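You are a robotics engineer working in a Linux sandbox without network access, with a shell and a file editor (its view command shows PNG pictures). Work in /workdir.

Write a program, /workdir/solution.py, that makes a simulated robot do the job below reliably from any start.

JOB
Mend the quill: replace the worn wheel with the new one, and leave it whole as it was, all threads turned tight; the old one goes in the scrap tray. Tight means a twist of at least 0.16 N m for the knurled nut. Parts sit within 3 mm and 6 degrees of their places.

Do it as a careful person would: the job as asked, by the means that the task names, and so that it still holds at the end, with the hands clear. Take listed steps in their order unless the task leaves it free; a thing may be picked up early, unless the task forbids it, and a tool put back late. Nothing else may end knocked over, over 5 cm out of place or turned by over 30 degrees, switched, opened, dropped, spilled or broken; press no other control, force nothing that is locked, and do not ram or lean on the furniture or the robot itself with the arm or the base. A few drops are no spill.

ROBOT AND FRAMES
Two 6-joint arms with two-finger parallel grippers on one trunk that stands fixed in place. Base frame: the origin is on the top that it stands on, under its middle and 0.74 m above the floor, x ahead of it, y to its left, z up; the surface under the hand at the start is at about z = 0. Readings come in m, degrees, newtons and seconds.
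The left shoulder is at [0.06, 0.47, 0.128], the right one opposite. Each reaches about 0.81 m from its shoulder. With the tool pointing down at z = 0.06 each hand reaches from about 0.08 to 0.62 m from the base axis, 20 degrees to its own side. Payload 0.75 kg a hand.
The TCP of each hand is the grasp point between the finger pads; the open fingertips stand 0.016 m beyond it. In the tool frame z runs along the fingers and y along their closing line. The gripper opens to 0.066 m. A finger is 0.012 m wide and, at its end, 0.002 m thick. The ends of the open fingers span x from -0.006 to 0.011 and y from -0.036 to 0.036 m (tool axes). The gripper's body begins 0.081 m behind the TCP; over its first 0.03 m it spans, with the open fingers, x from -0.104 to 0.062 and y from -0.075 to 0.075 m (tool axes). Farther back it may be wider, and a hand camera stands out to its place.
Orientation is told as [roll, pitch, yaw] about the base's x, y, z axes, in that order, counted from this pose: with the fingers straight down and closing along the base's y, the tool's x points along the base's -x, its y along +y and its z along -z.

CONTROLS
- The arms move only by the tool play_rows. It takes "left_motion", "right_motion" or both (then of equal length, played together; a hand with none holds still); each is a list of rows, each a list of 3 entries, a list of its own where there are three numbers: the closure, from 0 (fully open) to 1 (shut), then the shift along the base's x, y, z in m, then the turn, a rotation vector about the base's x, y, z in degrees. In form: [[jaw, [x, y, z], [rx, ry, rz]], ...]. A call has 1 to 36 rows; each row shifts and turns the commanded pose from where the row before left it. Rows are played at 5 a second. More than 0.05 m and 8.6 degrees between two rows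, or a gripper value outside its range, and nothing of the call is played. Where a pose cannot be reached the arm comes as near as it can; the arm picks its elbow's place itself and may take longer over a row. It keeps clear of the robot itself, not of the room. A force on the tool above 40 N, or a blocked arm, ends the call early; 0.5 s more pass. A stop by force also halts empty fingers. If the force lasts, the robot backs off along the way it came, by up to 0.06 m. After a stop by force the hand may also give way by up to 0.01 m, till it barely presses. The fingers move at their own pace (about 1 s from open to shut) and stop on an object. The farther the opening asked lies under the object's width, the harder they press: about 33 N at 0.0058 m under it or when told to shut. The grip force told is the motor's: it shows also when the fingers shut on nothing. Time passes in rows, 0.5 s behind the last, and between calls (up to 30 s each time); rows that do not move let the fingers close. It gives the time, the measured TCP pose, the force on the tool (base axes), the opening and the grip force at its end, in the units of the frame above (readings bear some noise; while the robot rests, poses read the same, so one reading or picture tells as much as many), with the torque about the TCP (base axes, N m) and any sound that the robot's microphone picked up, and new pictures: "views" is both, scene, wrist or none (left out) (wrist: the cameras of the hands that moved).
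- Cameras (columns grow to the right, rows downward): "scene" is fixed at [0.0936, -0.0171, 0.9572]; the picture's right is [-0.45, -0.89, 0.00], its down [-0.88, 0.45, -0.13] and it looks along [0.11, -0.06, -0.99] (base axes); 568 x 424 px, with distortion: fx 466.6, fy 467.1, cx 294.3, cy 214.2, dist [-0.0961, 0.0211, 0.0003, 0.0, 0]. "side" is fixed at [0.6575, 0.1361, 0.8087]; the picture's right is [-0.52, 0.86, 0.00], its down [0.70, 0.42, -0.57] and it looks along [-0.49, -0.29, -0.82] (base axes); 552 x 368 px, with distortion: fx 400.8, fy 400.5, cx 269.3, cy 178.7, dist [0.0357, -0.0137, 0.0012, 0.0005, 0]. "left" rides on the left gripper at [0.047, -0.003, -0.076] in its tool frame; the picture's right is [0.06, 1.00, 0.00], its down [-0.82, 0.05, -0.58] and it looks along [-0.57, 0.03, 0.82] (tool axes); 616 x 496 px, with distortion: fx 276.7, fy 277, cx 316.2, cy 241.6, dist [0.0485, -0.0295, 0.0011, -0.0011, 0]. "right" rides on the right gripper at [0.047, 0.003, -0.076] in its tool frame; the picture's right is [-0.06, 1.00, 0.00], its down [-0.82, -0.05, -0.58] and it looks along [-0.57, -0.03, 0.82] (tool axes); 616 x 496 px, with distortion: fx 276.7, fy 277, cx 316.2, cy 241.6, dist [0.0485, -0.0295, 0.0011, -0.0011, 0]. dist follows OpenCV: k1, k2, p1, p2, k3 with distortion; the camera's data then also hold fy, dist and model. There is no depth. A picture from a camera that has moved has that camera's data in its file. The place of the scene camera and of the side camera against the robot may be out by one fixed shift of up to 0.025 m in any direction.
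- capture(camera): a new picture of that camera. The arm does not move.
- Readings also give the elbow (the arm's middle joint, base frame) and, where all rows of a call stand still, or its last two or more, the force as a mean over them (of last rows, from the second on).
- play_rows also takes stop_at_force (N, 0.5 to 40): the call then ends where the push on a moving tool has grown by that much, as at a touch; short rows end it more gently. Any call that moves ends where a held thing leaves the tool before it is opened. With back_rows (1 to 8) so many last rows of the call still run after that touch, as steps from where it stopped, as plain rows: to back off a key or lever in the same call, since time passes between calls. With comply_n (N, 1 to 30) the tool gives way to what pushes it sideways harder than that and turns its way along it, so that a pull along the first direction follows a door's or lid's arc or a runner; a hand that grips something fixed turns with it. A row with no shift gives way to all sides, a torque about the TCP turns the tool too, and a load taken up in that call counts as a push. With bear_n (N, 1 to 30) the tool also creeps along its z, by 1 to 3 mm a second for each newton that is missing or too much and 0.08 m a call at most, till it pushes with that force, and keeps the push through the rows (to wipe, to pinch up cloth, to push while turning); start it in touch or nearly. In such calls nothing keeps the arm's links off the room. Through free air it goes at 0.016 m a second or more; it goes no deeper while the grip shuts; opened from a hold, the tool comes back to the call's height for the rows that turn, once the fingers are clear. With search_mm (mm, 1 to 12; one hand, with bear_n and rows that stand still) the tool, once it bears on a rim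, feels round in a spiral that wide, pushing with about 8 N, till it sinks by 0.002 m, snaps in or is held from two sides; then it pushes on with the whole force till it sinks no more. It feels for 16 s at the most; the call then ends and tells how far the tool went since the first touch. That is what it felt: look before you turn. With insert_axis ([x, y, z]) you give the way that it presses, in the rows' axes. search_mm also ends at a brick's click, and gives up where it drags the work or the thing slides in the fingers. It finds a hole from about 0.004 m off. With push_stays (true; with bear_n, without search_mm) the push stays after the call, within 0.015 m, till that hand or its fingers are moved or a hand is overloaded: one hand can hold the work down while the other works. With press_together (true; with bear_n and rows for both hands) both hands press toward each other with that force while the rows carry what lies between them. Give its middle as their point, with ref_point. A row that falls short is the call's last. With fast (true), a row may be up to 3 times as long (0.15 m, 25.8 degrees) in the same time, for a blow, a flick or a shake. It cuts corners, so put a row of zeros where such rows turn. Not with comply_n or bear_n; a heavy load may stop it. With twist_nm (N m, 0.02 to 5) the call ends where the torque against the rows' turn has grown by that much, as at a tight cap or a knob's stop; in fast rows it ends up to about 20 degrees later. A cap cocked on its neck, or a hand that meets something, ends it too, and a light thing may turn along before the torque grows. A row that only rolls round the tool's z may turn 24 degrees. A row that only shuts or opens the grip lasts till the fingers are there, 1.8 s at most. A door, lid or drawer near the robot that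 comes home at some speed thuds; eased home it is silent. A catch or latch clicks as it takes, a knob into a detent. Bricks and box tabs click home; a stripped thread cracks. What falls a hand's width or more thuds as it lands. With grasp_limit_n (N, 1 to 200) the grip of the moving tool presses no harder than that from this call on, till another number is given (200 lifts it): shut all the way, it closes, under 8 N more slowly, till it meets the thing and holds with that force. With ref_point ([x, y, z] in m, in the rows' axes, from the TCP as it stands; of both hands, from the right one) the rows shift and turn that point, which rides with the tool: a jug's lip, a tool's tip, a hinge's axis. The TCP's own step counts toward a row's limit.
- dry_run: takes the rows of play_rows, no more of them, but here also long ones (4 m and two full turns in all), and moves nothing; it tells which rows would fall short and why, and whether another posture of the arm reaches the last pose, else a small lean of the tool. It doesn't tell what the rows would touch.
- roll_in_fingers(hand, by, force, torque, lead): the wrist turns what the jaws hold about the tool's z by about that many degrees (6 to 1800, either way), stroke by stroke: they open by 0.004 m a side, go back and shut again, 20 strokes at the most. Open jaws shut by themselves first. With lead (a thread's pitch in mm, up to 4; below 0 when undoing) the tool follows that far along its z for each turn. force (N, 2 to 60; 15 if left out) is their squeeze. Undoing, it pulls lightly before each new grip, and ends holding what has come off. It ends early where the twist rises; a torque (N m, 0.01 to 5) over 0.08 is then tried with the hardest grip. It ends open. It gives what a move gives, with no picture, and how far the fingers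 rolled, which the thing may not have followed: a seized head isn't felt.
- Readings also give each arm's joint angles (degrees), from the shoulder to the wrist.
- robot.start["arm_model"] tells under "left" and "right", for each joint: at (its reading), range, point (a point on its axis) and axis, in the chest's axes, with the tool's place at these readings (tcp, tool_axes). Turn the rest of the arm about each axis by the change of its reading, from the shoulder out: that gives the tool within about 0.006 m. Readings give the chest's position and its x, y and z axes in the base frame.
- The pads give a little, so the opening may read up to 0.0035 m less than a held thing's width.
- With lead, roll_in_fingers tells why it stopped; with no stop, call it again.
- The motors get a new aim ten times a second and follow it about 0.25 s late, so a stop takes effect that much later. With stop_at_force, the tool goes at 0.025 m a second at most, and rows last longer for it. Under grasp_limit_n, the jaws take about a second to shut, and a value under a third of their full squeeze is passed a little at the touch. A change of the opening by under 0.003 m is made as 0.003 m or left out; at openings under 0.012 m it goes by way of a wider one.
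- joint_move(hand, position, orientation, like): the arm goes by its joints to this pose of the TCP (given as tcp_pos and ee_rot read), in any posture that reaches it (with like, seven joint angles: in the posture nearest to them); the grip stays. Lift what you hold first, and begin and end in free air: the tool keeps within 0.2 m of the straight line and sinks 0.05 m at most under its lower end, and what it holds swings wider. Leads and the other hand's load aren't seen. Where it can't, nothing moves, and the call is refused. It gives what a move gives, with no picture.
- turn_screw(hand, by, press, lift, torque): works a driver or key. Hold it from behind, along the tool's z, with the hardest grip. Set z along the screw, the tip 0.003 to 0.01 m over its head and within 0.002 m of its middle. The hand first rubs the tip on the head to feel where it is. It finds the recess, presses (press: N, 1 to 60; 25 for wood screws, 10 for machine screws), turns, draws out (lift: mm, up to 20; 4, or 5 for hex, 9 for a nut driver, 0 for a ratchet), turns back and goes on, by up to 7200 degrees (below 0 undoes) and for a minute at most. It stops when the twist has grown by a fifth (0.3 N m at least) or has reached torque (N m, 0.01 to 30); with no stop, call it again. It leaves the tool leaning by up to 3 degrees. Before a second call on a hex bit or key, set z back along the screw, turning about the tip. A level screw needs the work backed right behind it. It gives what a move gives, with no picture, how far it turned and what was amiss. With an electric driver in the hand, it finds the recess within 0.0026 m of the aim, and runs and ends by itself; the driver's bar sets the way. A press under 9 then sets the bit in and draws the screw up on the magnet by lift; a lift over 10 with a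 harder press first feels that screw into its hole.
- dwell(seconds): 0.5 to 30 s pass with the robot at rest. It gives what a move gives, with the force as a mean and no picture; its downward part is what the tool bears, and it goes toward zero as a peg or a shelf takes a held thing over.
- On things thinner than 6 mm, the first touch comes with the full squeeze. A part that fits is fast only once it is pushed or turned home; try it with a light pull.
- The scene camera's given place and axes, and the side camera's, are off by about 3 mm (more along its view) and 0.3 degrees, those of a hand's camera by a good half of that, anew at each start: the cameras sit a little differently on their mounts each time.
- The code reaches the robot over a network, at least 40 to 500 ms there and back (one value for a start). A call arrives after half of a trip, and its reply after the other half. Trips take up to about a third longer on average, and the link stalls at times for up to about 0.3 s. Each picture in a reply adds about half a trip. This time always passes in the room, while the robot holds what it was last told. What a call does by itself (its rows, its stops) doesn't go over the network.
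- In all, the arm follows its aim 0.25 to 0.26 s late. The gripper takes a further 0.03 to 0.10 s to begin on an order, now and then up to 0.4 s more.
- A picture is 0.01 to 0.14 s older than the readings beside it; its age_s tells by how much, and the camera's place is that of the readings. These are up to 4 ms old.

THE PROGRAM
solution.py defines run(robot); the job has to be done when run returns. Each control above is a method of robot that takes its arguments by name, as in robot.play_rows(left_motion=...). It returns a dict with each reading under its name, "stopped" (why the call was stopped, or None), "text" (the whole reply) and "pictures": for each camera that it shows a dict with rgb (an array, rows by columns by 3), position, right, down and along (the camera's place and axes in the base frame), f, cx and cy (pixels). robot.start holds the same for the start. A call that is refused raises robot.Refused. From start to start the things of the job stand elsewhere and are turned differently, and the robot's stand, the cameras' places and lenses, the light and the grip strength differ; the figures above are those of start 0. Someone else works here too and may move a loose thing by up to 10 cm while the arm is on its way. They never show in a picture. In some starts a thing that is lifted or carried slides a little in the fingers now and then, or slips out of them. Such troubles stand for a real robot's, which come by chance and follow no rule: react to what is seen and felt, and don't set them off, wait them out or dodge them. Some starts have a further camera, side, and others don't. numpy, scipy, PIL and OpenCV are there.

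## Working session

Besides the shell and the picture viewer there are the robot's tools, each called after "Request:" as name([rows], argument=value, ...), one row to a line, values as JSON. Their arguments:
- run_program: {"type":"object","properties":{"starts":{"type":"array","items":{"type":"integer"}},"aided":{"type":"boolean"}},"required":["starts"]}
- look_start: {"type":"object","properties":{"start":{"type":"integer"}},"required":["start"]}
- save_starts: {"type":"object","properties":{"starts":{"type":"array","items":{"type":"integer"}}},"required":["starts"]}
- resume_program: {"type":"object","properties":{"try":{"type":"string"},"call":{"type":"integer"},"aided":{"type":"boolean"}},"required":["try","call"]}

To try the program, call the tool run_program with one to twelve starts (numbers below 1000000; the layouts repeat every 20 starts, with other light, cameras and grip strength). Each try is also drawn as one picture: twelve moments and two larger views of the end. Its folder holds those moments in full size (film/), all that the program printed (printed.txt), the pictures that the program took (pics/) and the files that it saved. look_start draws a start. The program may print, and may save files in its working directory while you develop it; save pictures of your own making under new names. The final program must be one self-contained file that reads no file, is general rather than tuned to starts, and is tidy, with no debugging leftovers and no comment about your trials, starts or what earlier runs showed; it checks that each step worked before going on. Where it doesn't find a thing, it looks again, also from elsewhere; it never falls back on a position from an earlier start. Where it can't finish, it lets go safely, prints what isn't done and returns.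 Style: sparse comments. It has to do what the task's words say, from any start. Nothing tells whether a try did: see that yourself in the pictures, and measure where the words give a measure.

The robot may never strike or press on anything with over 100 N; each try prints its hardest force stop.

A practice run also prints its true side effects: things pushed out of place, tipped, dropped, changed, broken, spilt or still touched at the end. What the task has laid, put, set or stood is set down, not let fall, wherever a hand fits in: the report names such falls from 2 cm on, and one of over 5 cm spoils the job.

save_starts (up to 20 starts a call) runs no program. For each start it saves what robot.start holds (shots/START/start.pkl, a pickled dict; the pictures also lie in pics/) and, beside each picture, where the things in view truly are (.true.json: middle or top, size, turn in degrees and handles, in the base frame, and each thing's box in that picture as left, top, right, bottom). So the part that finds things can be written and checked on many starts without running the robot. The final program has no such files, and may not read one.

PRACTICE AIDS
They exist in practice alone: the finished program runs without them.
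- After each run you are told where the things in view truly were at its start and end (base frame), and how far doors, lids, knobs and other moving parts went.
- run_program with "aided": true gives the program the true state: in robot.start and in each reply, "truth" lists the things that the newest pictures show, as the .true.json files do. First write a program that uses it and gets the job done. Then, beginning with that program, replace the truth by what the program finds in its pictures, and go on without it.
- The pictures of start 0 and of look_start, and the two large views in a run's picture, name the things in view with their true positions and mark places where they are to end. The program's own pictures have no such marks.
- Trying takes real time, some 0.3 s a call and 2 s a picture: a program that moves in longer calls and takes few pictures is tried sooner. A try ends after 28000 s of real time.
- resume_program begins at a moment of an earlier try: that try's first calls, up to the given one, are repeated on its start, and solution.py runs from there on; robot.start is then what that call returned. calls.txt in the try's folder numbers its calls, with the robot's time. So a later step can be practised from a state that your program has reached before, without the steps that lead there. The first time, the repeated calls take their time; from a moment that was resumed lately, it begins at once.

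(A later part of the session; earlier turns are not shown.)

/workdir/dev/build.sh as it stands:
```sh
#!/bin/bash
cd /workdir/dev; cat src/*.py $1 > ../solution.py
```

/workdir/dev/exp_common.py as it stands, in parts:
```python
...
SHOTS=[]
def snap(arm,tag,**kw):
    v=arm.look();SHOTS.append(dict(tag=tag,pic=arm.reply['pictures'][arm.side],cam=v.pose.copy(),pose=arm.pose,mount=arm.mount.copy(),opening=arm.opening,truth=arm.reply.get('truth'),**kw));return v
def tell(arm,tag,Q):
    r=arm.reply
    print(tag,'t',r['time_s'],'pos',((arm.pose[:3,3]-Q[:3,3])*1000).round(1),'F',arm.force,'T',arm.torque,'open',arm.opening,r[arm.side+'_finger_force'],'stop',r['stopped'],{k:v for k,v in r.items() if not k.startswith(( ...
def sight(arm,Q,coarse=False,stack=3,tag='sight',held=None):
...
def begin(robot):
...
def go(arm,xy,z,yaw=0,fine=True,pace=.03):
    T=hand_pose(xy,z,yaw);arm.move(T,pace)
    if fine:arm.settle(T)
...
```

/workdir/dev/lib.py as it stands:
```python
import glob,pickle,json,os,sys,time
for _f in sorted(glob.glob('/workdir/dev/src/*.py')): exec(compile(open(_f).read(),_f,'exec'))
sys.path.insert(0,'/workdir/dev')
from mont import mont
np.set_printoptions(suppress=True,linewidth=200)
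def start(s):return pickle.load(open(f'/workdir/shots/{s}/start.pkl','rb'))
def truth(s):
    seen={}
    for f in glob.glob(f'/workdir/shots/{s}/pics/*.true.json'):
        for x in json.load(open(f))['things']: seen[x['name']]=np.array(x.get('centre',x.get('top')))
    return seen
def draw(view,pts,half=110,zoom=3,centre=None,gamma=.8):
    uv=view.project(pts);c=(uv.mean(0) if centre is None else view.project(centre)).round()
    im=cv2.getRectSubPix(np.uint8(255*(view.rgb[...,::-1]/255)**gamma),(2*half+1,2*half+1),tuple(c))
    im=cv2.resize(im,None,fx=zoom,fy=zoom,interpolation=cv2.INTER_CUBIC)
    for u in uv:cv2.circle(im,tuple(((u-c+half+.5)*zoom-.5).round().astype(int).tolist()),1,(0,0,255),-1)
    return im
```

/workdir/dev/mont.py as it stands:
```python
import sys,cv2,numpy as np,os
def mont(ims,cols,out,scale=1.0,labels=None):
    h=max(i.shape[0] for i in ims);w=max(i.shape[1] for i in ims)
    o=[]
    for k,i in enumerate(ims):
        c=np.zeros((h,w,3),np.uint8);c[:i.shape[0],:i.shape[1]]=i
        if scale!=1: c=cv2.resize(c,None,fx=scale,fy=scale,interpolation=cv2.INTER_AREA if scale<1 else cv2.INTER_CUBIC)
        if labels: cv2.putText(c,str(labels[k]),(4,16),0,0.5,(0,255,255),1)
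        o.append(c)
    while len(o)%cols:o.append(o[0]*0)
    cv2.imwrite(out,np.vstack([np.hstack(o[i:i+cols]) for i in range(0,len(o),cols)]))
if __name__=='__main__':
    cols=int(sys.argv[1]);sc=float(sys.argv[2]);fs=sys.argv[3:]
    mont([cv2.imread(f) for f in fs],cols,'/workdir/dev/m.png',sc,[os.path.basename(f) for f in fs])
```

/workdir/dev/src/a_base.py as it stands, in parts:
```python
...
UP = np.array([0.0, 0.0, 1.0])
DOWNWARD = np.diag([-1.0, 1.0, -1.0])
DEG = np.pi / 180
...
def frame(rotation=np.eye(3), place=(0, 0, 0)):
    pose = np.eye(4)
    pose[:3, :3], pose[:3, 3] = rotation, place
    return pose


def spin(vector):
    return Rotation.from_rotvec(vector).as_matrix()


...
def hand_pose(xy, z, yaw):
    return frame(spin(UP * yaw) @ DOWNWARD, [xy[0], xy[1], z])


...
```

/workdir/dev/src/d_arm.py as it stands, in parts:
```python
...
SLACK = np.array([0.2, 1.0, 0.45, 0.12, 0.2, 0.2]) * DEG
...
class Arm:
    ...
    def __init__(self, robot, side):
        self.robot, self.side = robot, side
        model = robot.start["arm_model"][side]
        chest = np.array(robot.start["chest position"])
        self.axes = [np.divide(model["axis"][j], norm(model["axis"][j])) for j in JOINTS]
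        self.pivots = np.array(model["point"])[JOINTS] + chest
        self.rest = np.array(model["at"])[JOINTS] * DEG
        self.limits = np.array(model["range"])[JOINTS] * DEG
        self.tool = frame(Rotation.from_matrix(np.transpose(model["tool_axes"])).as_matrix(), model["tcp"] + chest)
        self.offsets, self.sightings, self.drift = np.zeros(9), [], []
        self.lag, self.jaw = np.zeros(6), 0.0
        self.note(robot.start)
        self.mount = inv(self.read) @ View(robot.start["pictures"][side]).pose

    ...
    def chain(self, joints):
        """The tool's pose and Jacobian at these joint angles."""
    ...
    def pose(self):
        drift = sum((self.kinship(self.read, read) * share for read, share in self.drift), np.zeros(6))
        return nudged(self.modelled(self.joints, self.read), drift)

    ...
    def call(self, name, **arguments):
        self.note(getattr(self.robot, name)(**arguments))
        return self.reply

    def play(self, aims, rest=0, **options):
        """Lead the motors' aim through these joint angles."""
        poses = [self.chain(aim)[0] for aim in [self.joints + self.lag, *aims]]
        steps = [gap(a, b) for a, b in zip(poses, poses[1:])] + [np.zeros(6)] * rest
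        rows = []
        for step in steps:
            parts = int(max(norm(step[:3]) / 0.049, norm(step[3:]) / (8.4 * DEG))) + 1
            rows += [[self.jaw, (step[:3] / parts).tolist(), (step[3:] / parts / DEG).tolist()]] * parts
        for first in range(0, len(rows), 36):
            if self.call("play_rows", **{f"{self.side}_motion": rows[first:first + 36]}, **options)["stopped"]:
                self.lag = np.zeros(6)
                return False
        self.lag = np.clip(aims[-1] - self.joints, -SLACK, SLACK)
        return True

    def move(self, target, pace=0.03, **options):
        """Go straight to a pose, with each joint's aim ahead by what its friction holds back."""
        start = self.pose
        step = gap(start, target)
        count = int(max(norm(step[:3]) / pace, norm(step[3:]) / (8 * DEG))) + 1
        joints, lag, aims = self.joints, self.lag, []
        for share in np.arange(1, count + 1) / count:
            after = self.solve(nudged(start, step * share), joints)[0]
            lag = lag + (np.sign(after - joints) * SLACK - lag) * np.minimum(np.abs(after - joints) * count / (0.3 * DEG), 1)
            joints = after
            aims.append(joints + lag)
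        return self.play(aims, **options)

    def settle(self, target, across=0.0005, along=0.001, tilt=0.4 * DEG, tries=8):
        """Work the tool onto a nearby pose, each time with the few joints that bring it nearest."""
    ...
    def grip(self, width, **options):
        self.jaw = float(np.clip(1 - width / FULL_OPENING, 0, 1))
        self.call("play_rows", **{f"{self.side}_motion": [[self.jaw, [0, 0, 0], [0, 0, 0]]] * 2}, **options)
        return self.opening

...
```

Request:
run_program(starts=[4], aided=true)

```text
start 4: the program ran to its end; ended at 217 s after 37 calls; force stops 0; side effects: qw worn is still touched; qw flange is still touched; picture: runs/005_start4/film.png
truly, at the start (base frame, m): new wheel middle [0.368, 0.286, 0.016], turned 178.0 degrees; wheel flange middle [0.315, 0.05, 0.113], turned -90.0 degrees; knurled nut middle [0.315, 0.05, 0.126], turned -90.0 degrees; worn wheel middle [0.315, 0.05, 0.092], turned -90.0 degrees; scrap tray top [0.305, -0.183, 0.004], turned -126.0 degrees; scrap tray middle [0.305, -0.183, 0.013], turned -126.0 degrees; leaflet middle [0.563, -0.033, 0.133], turned -102.0 degrees
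truly, at the end (base frame, m): new wheel middle [0.368, 0.286, 0.016], turned 178.0 degrees; wheel flange middle [0.315, 0.05, 0.113], turned 53.0 degrees; knurled nut middle [0.315, 0.05, 0.126], turned -36.0 degrees; worn wheel middle [0.315, 0.05, 0.092], turned -88.0 degrees; scrap tray top [0.305, -0.183, 0.004], turned -126.0 degrees; leaflet middle [0.563, -0.033, 0.133], turned -102.0 degrees; scrap tray middle [0.305, -0.183, 0.013], turned -126.0 degrees
 0.09  0.02 -0.01] open 0.0659 0.2 stop None {'fingers rolled': -67.0, 'strokes': 4}
time_s: 83.4
left_tcp_pos: [0.3108, 0.0411, 0.1235]
left_ee_rot: [4.0, 2.9, 118.3]
left_force: [1.1, -2.8, 3.0]
left_mean force: [1.78, -3.36, 4.08]
left_wrist_torque: [0.09, 0.02, -0.01]
left_opening: 0.0659
left_finger_force: 0.2
left_joint angles: [58.0, 27.3, 0.0, 71.3, 4.2, 78.7, 175.5]
left_elbow: [0.1611, 0.3079, 0.3668]
right_tcp_pos: [0.216, -0.3545, 0.2873]
right_ee_rot: [0.9, -0.2, -0.1]
right_force: [0.8, 0.7, 0.7]
right_mean force: [0.53, 0.51, 0.34]
right_wrist_torque: [0.03, 0.04, -0.05]
right_opening: 0.0659
right_finger_force: 0.0
right_joint angles: [35.9, -30.3, 0.0, 106.8, 0.7, 102.8, 36.1]
right_elbow: [-0.021, -0.529, 0.417]
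chest position: [-0.0, -0.0002, 0.1279]
chest axes: [[1.0, 0.0, 0.0], [0.0, 1.0, 0.0], [0.0, 0.0, 1.0]]
fingers rolled: -67.0
strokes: 4
[([0.315, 0.05, 0.126], -44.0, 0)] [4.0, 2.9, 118.3]
roll t 119.6 pos [  0.7  -3.7 129.8] F [ 4.  -6.5  4.5] T [ 0.34  0.02 -0.03] open 0.0386 18.1 stop the grip shut on nothing {'fingers rolled': 0.0, 'strokes': 0}
[([0.315, 0.05, 0.126], -44.0, 0)] [4.2, 3.0, 115.3]
roll t 150.7 pos [ -0.1  -1.5 127.9] F [ 3.  -4.1  2.2] T [ 0.22  0.03 -0.07] open 0.039 18.8 stop the arm has no room for the strokes {'fingers rolled': -3.0, 'strokes': 3}
[([0.315, 0.05, 0.126], -44.0, 0)] [5.0, 2.5, 118.8]
roll t 208.2 pos [  1.8   3.9 126.2] F [-0.8  2.2 -0.9] T [-0.17 -0.15 -0.02] open 0.0468 18.0 stop the grip shut on nothing {'fingers rolled': -142.0, 'strokes': 4}
[([0.315, 0.05, 0.126], -36.0, 0)] [5.4, 2.3, 119.4]
roll t 210.4 pos [  1.8   3.9 126.2] F [ 2.3 -2.4  4.2] T [ 0.25  0.13 -0.03] open 0.0468 20.7 stop the jaws are shut, and hold nothing {'fingers rolled': 0.0, 'strokes': 0}
[([0.315, 0.05, 0.126], -36.0, 0)] [5.4, 2.3, 119.4]
roll t 212.6 pos [  1.8   3.9 126.1] F [ 3.  -3.1  3.4] T [ 0.21  0.12 -0.05] open 0.0468 20.1 stop the jaws are shut, and hold nothing {'fingers rolled': 0.0, 'strokes': 0}
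[([0.315, 0.05, 0.126], -36.0, 0)] [5.4, 2.3, 119.4]
roll t 214.8 pos [  1.8   3.9 126.2] F [-5.8 10.2 -6.3] T [-0.32 -0.17  0.01] open 0.0468 20.5 stop the jaws are shut, and hold nothing {'fingers rolled': 0.0, 'strokes': 0}
[([0.315, 0.05, 0.126], -36.0, 0)] [5.4, 2.3, 119.4]
roll t 217.0 pos [  1.8   3.9 126.2] F [ 1.7 -2.2  2.5] T [ 0.34  0.05 -0.05] open 0.0468 20.6 stop the jaws are shut, and hold nothing {'fingers rolled': 0.0, 'strokes': 0}
[([0.315, 0.05, 0.126], -36.0, 0)] [5.4, 2.3, 119.3]
```

```bash
cd /workdir; head -9 runs/005_start4/printed.txt | cut -c1-250; cat runs/005_start4/calls.txt | tail -22 | tr '\n' ';'; cd runs/005_start4/pics; ls | grep left.png | tr '\n' ' '; python3 ../../../dev/mont.py 3 0.8 $(ls *left.png | tail -9 | head -6)
```

```text
1.328033 [0.322 0.046] 0.0
fingers True [ 47.36  -3.19 -76.96]
sight share 0.96 [0.0118 0.0205 0.2383] surprise [11.56  1.49  2.33  3.99 -1.68  1.19]
sight share 0.98 [0.0005 0.0852 0.1956] surprise [ 1.41  2.3  -1.2  -0.13  0.12  0.02]
sight share 0.98 [-0.0655 -0.0024  0.1967] surprise [-2.09 -2.42 -0.93  0.21 -0.23  0.12]
sight share 0.98 [-0.0001  0.0009  0.1687] surprise [ 0.7  -0.75 -0.48  0.05  0.01  0.07]
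sight share 0.90 [ 0.001  -0.0001  0.1362] surprise [ 0.58  0.04 -0.76  0.03  0.03  0.15]
at nut t 24.1 pos [  0.8  -0.2 136.4] F [-4.6  8.4 -4.8] T [-0.24 -0.1   0.01] open 0.046 0.1 stop None {}
roll t 83.4 pos [ -0.2  -2.3 122.8] F [ 1.1 -2.8  3. ] T [ 0.09  0.02 -0.01] open 0.0659 0.2 stop None {'fingers rolled': -67.0, 'strokes': 4}
16 19.3 s play_rows;17 20.3 s play_rows;18 21.3 s play_rows;19 22.3 s play_rows;20 23.3 s play_rows;21 24.1 s play_rows;22 83.4 s roll_in_fingers;23 83.4 s capture;24 119.6 s roll_in_fingers;25 119.7 s capture;26 150.7 s roll_in_fingers;27 150.7 s capture;28 208.2 s roll_in_fingers;29 208.2 s capture;30 210.4 s roll_in_fingers;31 210.5 s capture;32 212.6 s roll_in_fingers;33 212.7 s capture;34 214.8 s roll_in_fingers;35 214.9 s capture;36 217.0 s roll_in_fingers;37 217.1 s capture;000_left.png 003_left.png 006_left.png 008_left.png 011_left.png 025_left.png 028_left.png 031_left.png 034_left.png 037_left.png 039_left.png 041_left.png 043_left.png 045_left.png 
```

View /workdir/dev/m.png

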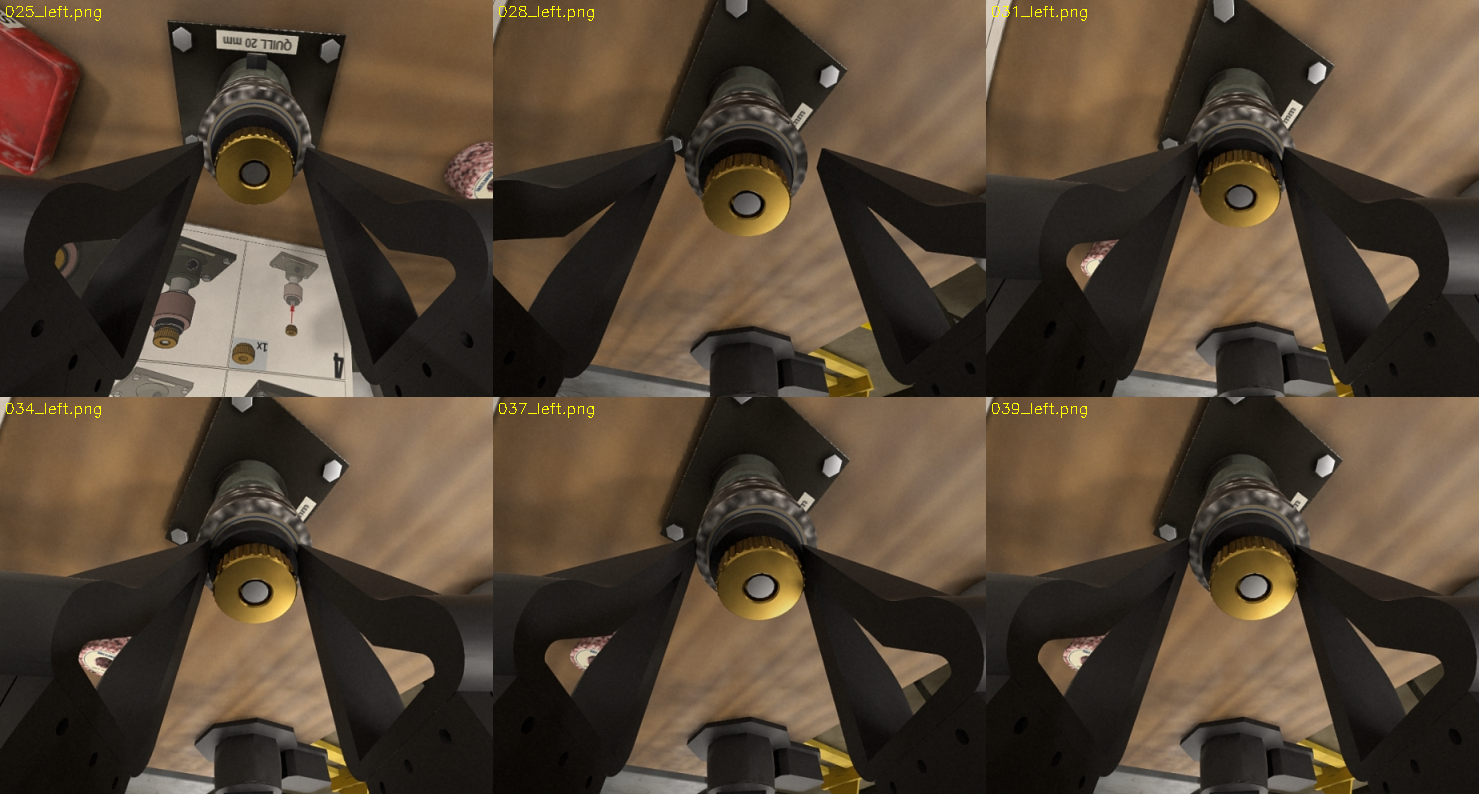

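```bash
cd /workdir/dev
python3 - <<'EOF'
s=open('src/d_arm.py').read()
s=s.replace('''        self.lag, self.jaw = np.zeros(6), 0.0
''','''        self.lag, self.jaw, self.aimed = np.zeros(6), 0.0, -UP
''')
old=s[s.index('    def play(self'):s.index('    def move(self')]
new='''    def send(self, steps, **options):
        """Play steps of the commanded pose, and keep track of the axis that the wrist rolls about."""
        for first in range(0, len(steps), 36):
            some = steps[first:first + 36]
            rows = [[self.jaw, step[:3].tolist(), (step[3:] / DEG).tolist()] for step in some]
            if self.call("play_rows", **{f"{self.side}_motion": rows}, **options)["stopped"]:
                self.lag = np.zeros(6)
                return False
            for step in some:
                self.aimed = spin(step[3:]) @ self.aimed
        return True

    def play(self, aims, rest=0, **options):
        """Lead the motors' aim through these joint angles."""
        poses = [self.chain(aim)[0] for aim in [self.joints + self.lag, *aims]]
        steps = []
        for step in map(gap, poses, poses[1:]):
            parts = int(max(norm(step[:3]) / 0.049, norm(step[3:]) / (8.4 * DEG))) + 1
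            steps += [step / parts] * parts
        if not self.send(steps + [np.zeros(6)] * rest, **options):
            return False
        self.lag = np.clip(aims[-1] - self.joints, -SLACK, SLACK)
        return True

    def relax(self):
        self.play([self.joints])

    def roll(self, angle, pace=23 * DEG, rise=0.0, **options):
        """Turn the last joint alone, counter-clockwise from above for a positive angle."""
        count = int(abs(angle) / pace) + 1
        return self.send([np.r_[UP * rise, -self.aimed * angle] / count] * count, **options)

'''
s=s.replace(old,new)
open('src/d_arm.py','w').write(s)
EOF
cat > e2.py <<'EOF'
def yaw_of(arm):return np.arctan2(-arm.pose[1,0],-arm.pose[0,0])
def nut(robot):return [(t['name'][:6],t['centre'],t['yaw'],t['tilt']) for t in robot.capture(camera='left')['truth'] if t['name'] in('knurled nut','wheel flange')]
def main(robot):
    L,R,Q,b=begin(robot)
    L.grip(.046)
    go(L,b,.155);go(L,b,.139,pace=.01);sight(L,Q);L.relax();tell(L,'at nut',Q)
    L.roll(-150*DEG);tell(L,'back',Q);print(L.joints/DEG,L.aimed,L.read[:3,2])
    z=.139
    for k in range(10):
        L.settle(hand_pose(b,z,yaw_of(L)));L.relax();tell(L,'settled',Q)
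        L.grip(0,grasp_limit_n=20);tell(L,'grip',Q)
        if k==0:
            for i in range(5):L.roll(4*DEG);tell(L,'  first',Q)
            L.roll(220*DEG)
        else:L.roll(240*DEG)
        tell(L,'turned',Q);n=nut(robot);print(n)
        z=[t for t in n if t[0]=='knurle'][0][1][2]+.013
        snap(L,'turned',Q=Q)
        L.grip(.042)
        L.roll(-240*DEG);tell(L,'back',Q)
EOF
./build.sh "exp_common.py e2.py"
```

```text
(no output)
```

Request:
run_program(starts=[4], aided=true)

```text
start 4: the program ran to its end; ended at 180 s after 147 calls; force stops 0; side effects: none; picture: runs/006_start4/film.png
truly, at the start (base frame, m): new wheel middle [0.368, 0.286, 0.016], turned 178.0 degrees; wheel flange middle [0.315, 0.05, 0.113], turned -90.0 degrees; knurled nut middle [0.315, 0.05, 0.126], turned -90.0 degrees; worn wheel middle [0.315, 0.05, 0.092], turned -90.0 degrees; scrap tray top [0.305, -0.183, 0.004], turned -126.0 degrees; scrap tray middle [0.305, -0.183, 0.013], turned -126.0 degrees; leaflet middle [0.563, -0.033, 0.133], turned -102.0 degrees
truly, at the end (base frame, m): new wheel middle [0.368, 0.286, 0.016], turned 178.0 degrees; wheel flange middle [0.315, 0.05, 0.113], turned -90.0 degrees; knurled nut middle [0.315, 0.05, 0.136], turned 72.0 degrees; worn wheel middle [0.315, 0.05, 0.092], turned -90.0 degrees; scrap tray top [0.305, -0.183, 0.004], turned -126.0 degrees; leaflet middle [0.563, -0.033, 0.133], turned -102.0 degrees; scrap tray middle [0.305, -0.183, 0.013], turned -126.0 degrees
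.5 pos [ -0.8   0.6 144.8] F [-9.2 13.7 -2.6] T [-0.25 -0.19  0.04] open 0.0312 19.0 stop None {}
turned t 115.3 pos [ -1.8  -0.  145.6] F [-9.  13.  -0.8] T [-0.26  0.12 -0.01] open 0.0312 19.5 stop None {}
[('wheel ', [0.315, 0.05, 0.113], -90.0, 0), ('knurle', [0.315, 0.05, 0.133], -168.0, 0)]
back t 120.2 pos [  0.   -0.1 149. ] F [-3.9  6.4 -1.6] T [-0.03 -0.02  0.04] open 0.0421 0.1 stop None {}
settled t 128.0 pos [  0.1   0.1 146.7] F [ 1.4 -1.2 -2.7] T [-0.15 -0.12  0.03] open 0.0421 0.1 stop None {}
grip t 129.4 pos [ -0.8   1.  146.6] F [0.1 0.8 0.4] T [ 0.15 -0.04 -0.02] open 0.0312 18.2 stop None {}
turned t 132.2 pos [ -1.7  -0.1 147.8] F [-9.  12.6 -6.5] T [-0.34 -0.01 -0.02] open 0.0312 17.9 stop None {}
[('wheel ', [0.315, 0.05, 0.113], -90.0, 0), ('knurle', [0.315, 0.05, 0.134], 71.0, 0)]
back t 137.1 pos [ -0.8   0.2 149. ] F [-4.9  8.4 -5.7] T [-0.23 -0.12  0.03] open 0.0421 0.1 stop None {}
settled t 138.9 pos [  0.5  -0.5 148. ] F [ 2.4 -6.1  1.2] T [0.25 0.09 0.  ] open 0.0421 0.1 stop None {}
grip t 140.5 pos [  0.1   1.5 148. ] F [-8.4 14.  -2.5] T [-0.23 -0.23  0.01] open 0.0312 18.6 stop None {}
turned t 143.2 pos [ -1.7   0.2 148.4] F [-10.8  14.9  -3.7] T [-0.23  0.   -0.02] open 0.0312 19.0 stop None {}
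[('wheel ', [0.315, 0.05, 0.113], -90.0, 0), ('knurle', [0.315, 0.05, 0.135], -48.0, 0)]
back t 148.2 pos [  0.6   0.1 150.9] F [-1.8  3.9 -1.7] T [ 0.16  0.13 -0.03] open 0.0421 0.1 stop None {}
settled t 152.9 pos [ -0.3  -0.1 148.4] F [-3.3  6.4 -1.1] T [ 0.21  0.07 -0.02] open 0.0421 0.0 stop None {}
grip t 154.3 pos [ -0.9   0.7 148. ] F [-10.4  14.2   0.3] T [-0.16 -0.19  0.  ] open 0.0312 19.5 stop None {}
turned t 157.1 pos [ -1.6  -0.2 148.6] F [-7.9 12.8  0.6] T [-0.16  0.16 -0.04] open 0.0312 19.7 stop None {}
[('wheel ', [0.315, 0.05, 0.113], -90.0, 0), ('knurle', [0.315, 0.05, 0.136], -169.0, 0)]
back t 162.0 pos [ -0.8   0.3 149.5] F [-8.1 12.4 -4.9] T [-0.24 -0.1   0.  ] open 0.0421 0.0 stop None {}
settled t 170.7 pos [ -1.    0.4 148.8] F [ 1.6 -3.2  3.6] T [ 0.06  0.04 -0.03] open 0.0421 0.1 stop None {}
grip t 172.3 pos [ -0.4   1.  148.7] F [-5.4  8.3 -0.2] T [-0.25 -0.14 -0.01] open 0.0312 17.7 stop None {}
turned t 175.1 pos [ -1.8  -0.3 148.1] F [-7.5 10.5  0.4] T [-0.31 -0.08 -0.01] open 0.0312 18.1 stop None {}
[('wheel ', [0.315, 0.05, 0.113], -90.0, 0), ('knurle', [0.315, 0.05, 0.137], 71.0, 1)]
back t 180.0 pos [ -1.6   1.8 147.7] F [-9.3 14.6 -4.1] T [-0.22 -0.07  0.03] open 0.0421 0.1 stop None {}
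```

```bash
cd /workdir; sed -n 7,44p runs/006_start4/printed.txt | cut -c1-150; cd runs/006_start4/pics; python3 - <<'EOF'
import sys,pickle;sys.path.insert(0,'/workdir/dev')
from lib import *
S=pickle.load(open('../shots.pkl','rb'))
mont([s['pic']['rgb'][60:290,190:440,::-1] for s in S if s['tag']=='turned'],5,'/workdir/dev/m.png',1.4)
EOF
```

```text
sight share 0.89 [0.0005 0.0003 0.139 ] surprise [ 0.38  0.04 -0.57  0.02  0.05 -0.  ]
at nut t 25.8 pos [  0.7  -0.3 139.1] F [ 5.3 -8.2  4.4] T [0.24 0.07 0.  ] open 0.046 0.0 stop None {}
back t 27.8 pos [ -2.    2.  140.2] F [-8.5 13.1 -3.1] T [-0.23 -0.04  0.02] open 0.046 0.0 stop None {}
[ 57.9  26.3  69.5   4.3  82.1 -92.2] [-0.02448943 -0.08591228 -0.99600168] [-0.04369686 -0.07014369 -0.99657937]
settled t 36.5 pos [  0.    0.  140.2] F [ 1.1 -2.5 -0.8] T [0.09 0.   0.  ] open 0.046 0.1 stop None {}
grip t 38.1 pos [ -0.4   0.8 140.4] F [-0.8 -1.7  0.2] T [0.13 0.01 0.06] open 0.0312 18.8 stop None {}
  first t 39.0 pos [  0.2   1.4 140.4] F [ 4.  -4.5  5.9] T [-0.14  0.   -0.13] open 0.0312 17.9 stop None {}
  first t 39.7 pos [  0.8   2.  140.3] F [ 3.9 -3.2  3.8] T [-0.2  -0.1  -0.19] open 0.0312 18.0 stop None {}
  first t 40.5 pos [  0.9   2.3 140.2] F [ 5.8 -7.3  6. ] T [ 0.22  0.22 -0.26] open 0.0312 18.1 stop None {}
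  first t 41.5 pos [  1.3   3.1 140.2] F [ 5.  -5.8  7. ] T [ 0.31  0.23 -0.23] open 0.0308 19.6 stop None {}
  first t 42.3 pos [  1.8   4.1 140.2] F [1.6 2.1 1.2] T [-0.16 -0.21 -0.31] open 0.0308 19.4 stop None {}
turned t 44.9 pos [ -1.8  -3.9 140.3] F [-2.2  1.6 -6.5] T [ 0.03  0.13 -0.08] open 0.0304 19.7 stop None {}
[('wheel ', [0.315, 0.05, 0.113], -90.0, 0), ('knurle', [0.315, 0.05, 0.127], 88.0, 0)]
back t 49.9 pos [  0.2   0.2 143. ] F [-1.5  3.3 -2.8] T [-0.06 -0.03  0.02] open 0.0417 0.0 stop None {}
settled t 52.7 pos [ -0.2   0.2 139.8] F [ 5.8 -9.   3.9] T [0.2  0.09 0.02] open 0.0417 0.0 stop None {}
grip t 54.1 pos [ -0.6   1.  139.3] F [  7.  -10.8   8.6] T [0.41 0.09 0.02] open 0.0316 17.6 stop None {}
turned t 56.9 pos [ -1.7   0.1 139.7] F [-8.2 12.4 -4.3] T [-0.34  0.   -0.02] open 0.0312 19.3 stop None {}
[('wheel ', [0.315, 0.05, 0.113], -90.0, 0), ('knurle', [0.315, 0.05, 0.128], -36.0, 0)]
back t 61.8 pos [ -1.2   0.7 141.4] F [-6.2 10.2 -3.6] T [-0.12 -0.01 -0.01] open 0.0421 0.1 stop None {}
settled t 65.6 pos [ -0.2  -0.2 140.2] F [-2.7  3.8 -1.9] T [0.15 0.01 0.01] open 0.0421 0.0 stop None {}
grip t 67.2 pos [ -0.7   1.  140.2] F [-5.9  9.9 -0.3] T [-0.4  -0.05  0.01] open 0.0312 17.6 stop None {}
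turned t 70.0 pos [ -1.7   0.7 140.7] F [-7.7 11.   0. ] T [-0.16 -0.03 -0.02] open 0.0312 17.2 stop None {}
[('wheel ', [0.315, 0.05, 0.113], -90.0, 0), ('knurle', [0.315, 0.05, 0.129], -160.0, 0)]
back t 75.0 pos [  0.   -0.5 142.6] F [-4.8  7.9 -2.8] T [-0.19 -0.08  0.02] open 0.0421 0.1 stop None {}
settled t 75.9 pos [ -0.   -0.4 142.8] F [-6.3 10.2 -4.4] T [-0.04 -0.12 -0.02] open 0.0421 0.1 stop None {}
grip t 77.2 pos [ -0.7   0.9 142.9] F [-2.5  4.5  2.2] T [ 0.15 -0.02  0.04] open 0.0312 18.8 stop None {}
turned t 80.0 pos [ -1.6   1.6 142.9] F [-10.7  15.2  -1.3] T [-0.12 -0.15 -0.02] open 0.0308 18.4 stop None {}
[('wheel ', [0.315, 0.05, 0.113], -90.0, 0), ('knurle', [0.315, 0.05, 0.13], 77.0, 0)]
back t 85.2 pos [  0.8  -0.9 146.8] F [-5.6 12.  -3. ] T [-0.17 -0.13  0.  ] open 0.0417 0.1 stop None {}
settled t 94.0 pos [ -0.    0.4 144. ] F [-2.8  5.4 -5.2] T [-0.09 -0.14 -0.04] open 0.0417 0.0 stop None {}
grip t 95.4 pos [ -0.9   0.6 144.1] F [-2.1  4.  -1.2] T [-0.31 -0.06  0.  ] open 0.0308 19.2 stop None {}
turned t 98.3 pos [ -1.7   0.4 145. ] F [-4.9  7.8 -2.3] T [-0.18 -0.01 -0.02] open 0.0312 19.2 stop None {}
[('wheel ', [0.315, 0.05, 0.113], -90.0, 0), ('knurle', [0.315, 0.05, 0.131], -46.0, 0)]
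back t 103.2 pos [ -0.7   0.4 147.4] F [-4.9  8.4 -5.5] T [-0.23 -0.08  0.02] open 0.0421 0.1 stop None {}
settled t 110.9 pos [ -0.1  -0.4 144.9] F [-2.7  5.9 -3.8] T [-0.25 -0.06  0.01] open 0.0421 0.0 stop None {}
grip t 112.5 pos [ -0.8   0.6 144.8] F [-9.2 13.7 -2.6] T [-0.25 -0.19  0.04] open 0.0312 19.0 stop None {}
turned t 115.3 pos [ -1.8  -0.  145.6] F [-9.  13.  -0.8] T [-0.26  0.12 -0.01] open 0.0312 19.5 stop None {}
[('wheel ', [0.315, 0.05, 0.113], -90.0, 0), ('knurle', [0.315, 0.05, 0.133], -168.0, 0)]
```

View /workdir/dev/m.png

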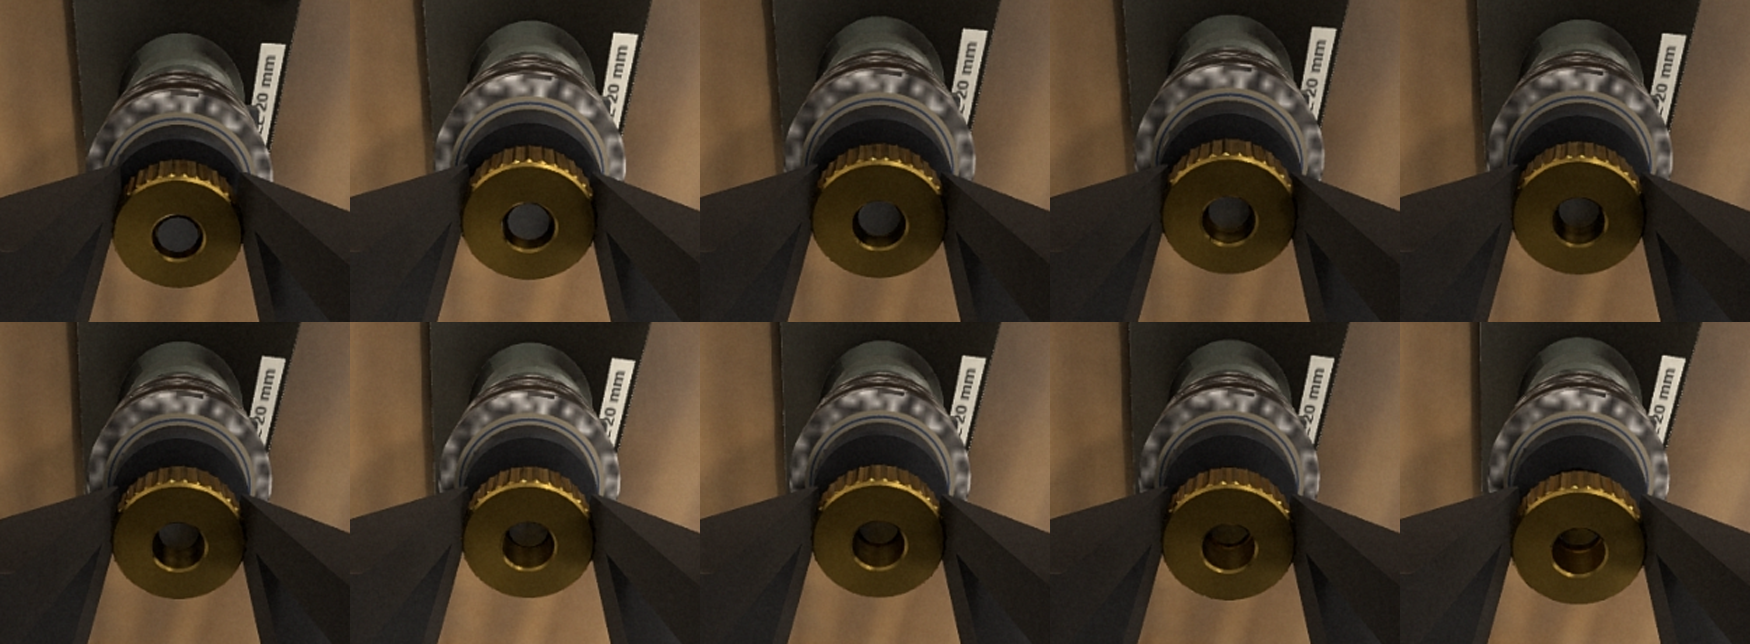

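```bash
cd /workdir/dev
cat > e3.py <<'EOF'
def yaw_of(arm):return np.arctan2(-arm.pose[1,0],-arm.pose[0,0])
def main(robot):
    L,R,Q,b=begin(robot)
    for a in(-140,70,140,-70):
        L.roll(a*DEG);sight(L,Q,tag='yaw')
    pickle.dump((L.sightings,L.mount,robot.start['arm_model'],L.offsets),open('cal.pkl','wb'))
    L.grip(.046)
    go(L,b,.155);go(L,b,.139,pace=.01);sight(L,Q);L.relax()
    L.roll(-150*DEG)
    for k in range(10):
        z=.139+k*.00124
        L.settle(hand_pose(b,z,yaw_of(L)),.001,.0015,.7*DEG);L.relax()
        L.grip(0)
        if k==0:
            for i in range(5):L.roll(8*DEG);tell(L,'  first',Q)
            L.roll(220*DEG)
        else:L.roll(260*DEG,rise=.001)
        if k==9:break
        L.grip(.042)
        L.roll(-260*DEG)
    y=yaw_of(L);go(L,b,.175,y,False,.01);tell(L,'lifted',Q);L.roll(-y);snap(L,'nut held',Q=Q)
    def put(xy,z,name,w):
        go(L,xy,.18,0,False);go(L,xy,z+.02,0);snap(L,name+' held low');go(L,xy,z-.001,0,False,.007);tell(L,'down',Q);L.grip(w)
        snap(L,name+' around');go(L,xy,z+.03,0,False);snap(L,name+' near');go(L,xy,.11,0,False);snap(L,name+' mid');go(L,xy,.18,0,False);snap(L,name+' far')
    toward=(L.pivots[0][:2]-b);toward/=norm(toward)
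    put(b+[-.11,.12],.0195,'nut',.05)
    go(L,b,.17,0,False);sight(L,Q,stack=2,tag='flange on');L.grip(.052);go(L,b,.14,pace=.01);go(L,b,.126,pace=.01);sight(L,Q,stack=2,tag='flange around')
    L.grip(0);tell(L,'flange grip',Q);go(L,b,.14,0,False,.004);tell(L,'flange up',Q);go(L,b,.17,0,False,.006);snap(L,'flange held',Q=Q)
    put(b+[-.05,.17],.018,'flange',.058)
    L.grip(.066);go(L,b,.17,0,False);sight(L,Q,stack=1,tag='worn on');go(L,b,.135,pace=.01);sight(L,Q,stack=1,tag='worn on');go(L,b,.106,pace=.01);sight(L,Q,stack=1,tag='worn around')
    L.grip(0);tell(L,'worn grip',Q)
    for z in(.12,.135,.15,.175):go(L,b,z,0,False,.005);tell(L,'worn up',Q)
    snap(L,'worn held',Q=Q)
    put(b+[-.14,-.03],.03,'worn',.066)
    for z in(.2,.17,.15):go(L,b,z,0,False);sight(L,Q,stack=0,tag='bare')
    L.move(frame(spin([0,-40*DEG,0])@DOWNWARD,[b[0]-.055,b[1],.14]));snap(L,'bare side',Q=Q)
    L.move(hand_pose(b,.2,0))
    w=[t['centre'] for t in robot.start['truth'] if t['name']=='new wheel'][0];q=[t['centre'] for t in robot.start['truth'] if t['name']=='knurled nut'][0]
    w=np.subtract(w,q)[:2]+b
    go(L,w,.18,0,False);snap(L,'new far');go(L,w,.11,0,False);snap(L,'new mid');go(L,w,.06,0,False);snap(L,'new near')
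    go(L,(.22,.35),.28,0,False)
    SHOTS.append(dict(tag='scene',pic=robot.capture(camera='scene')['pictures']['scene']))
EOF
./build.sh "exp_common.py e3.py"
```

```text
(no output)
```

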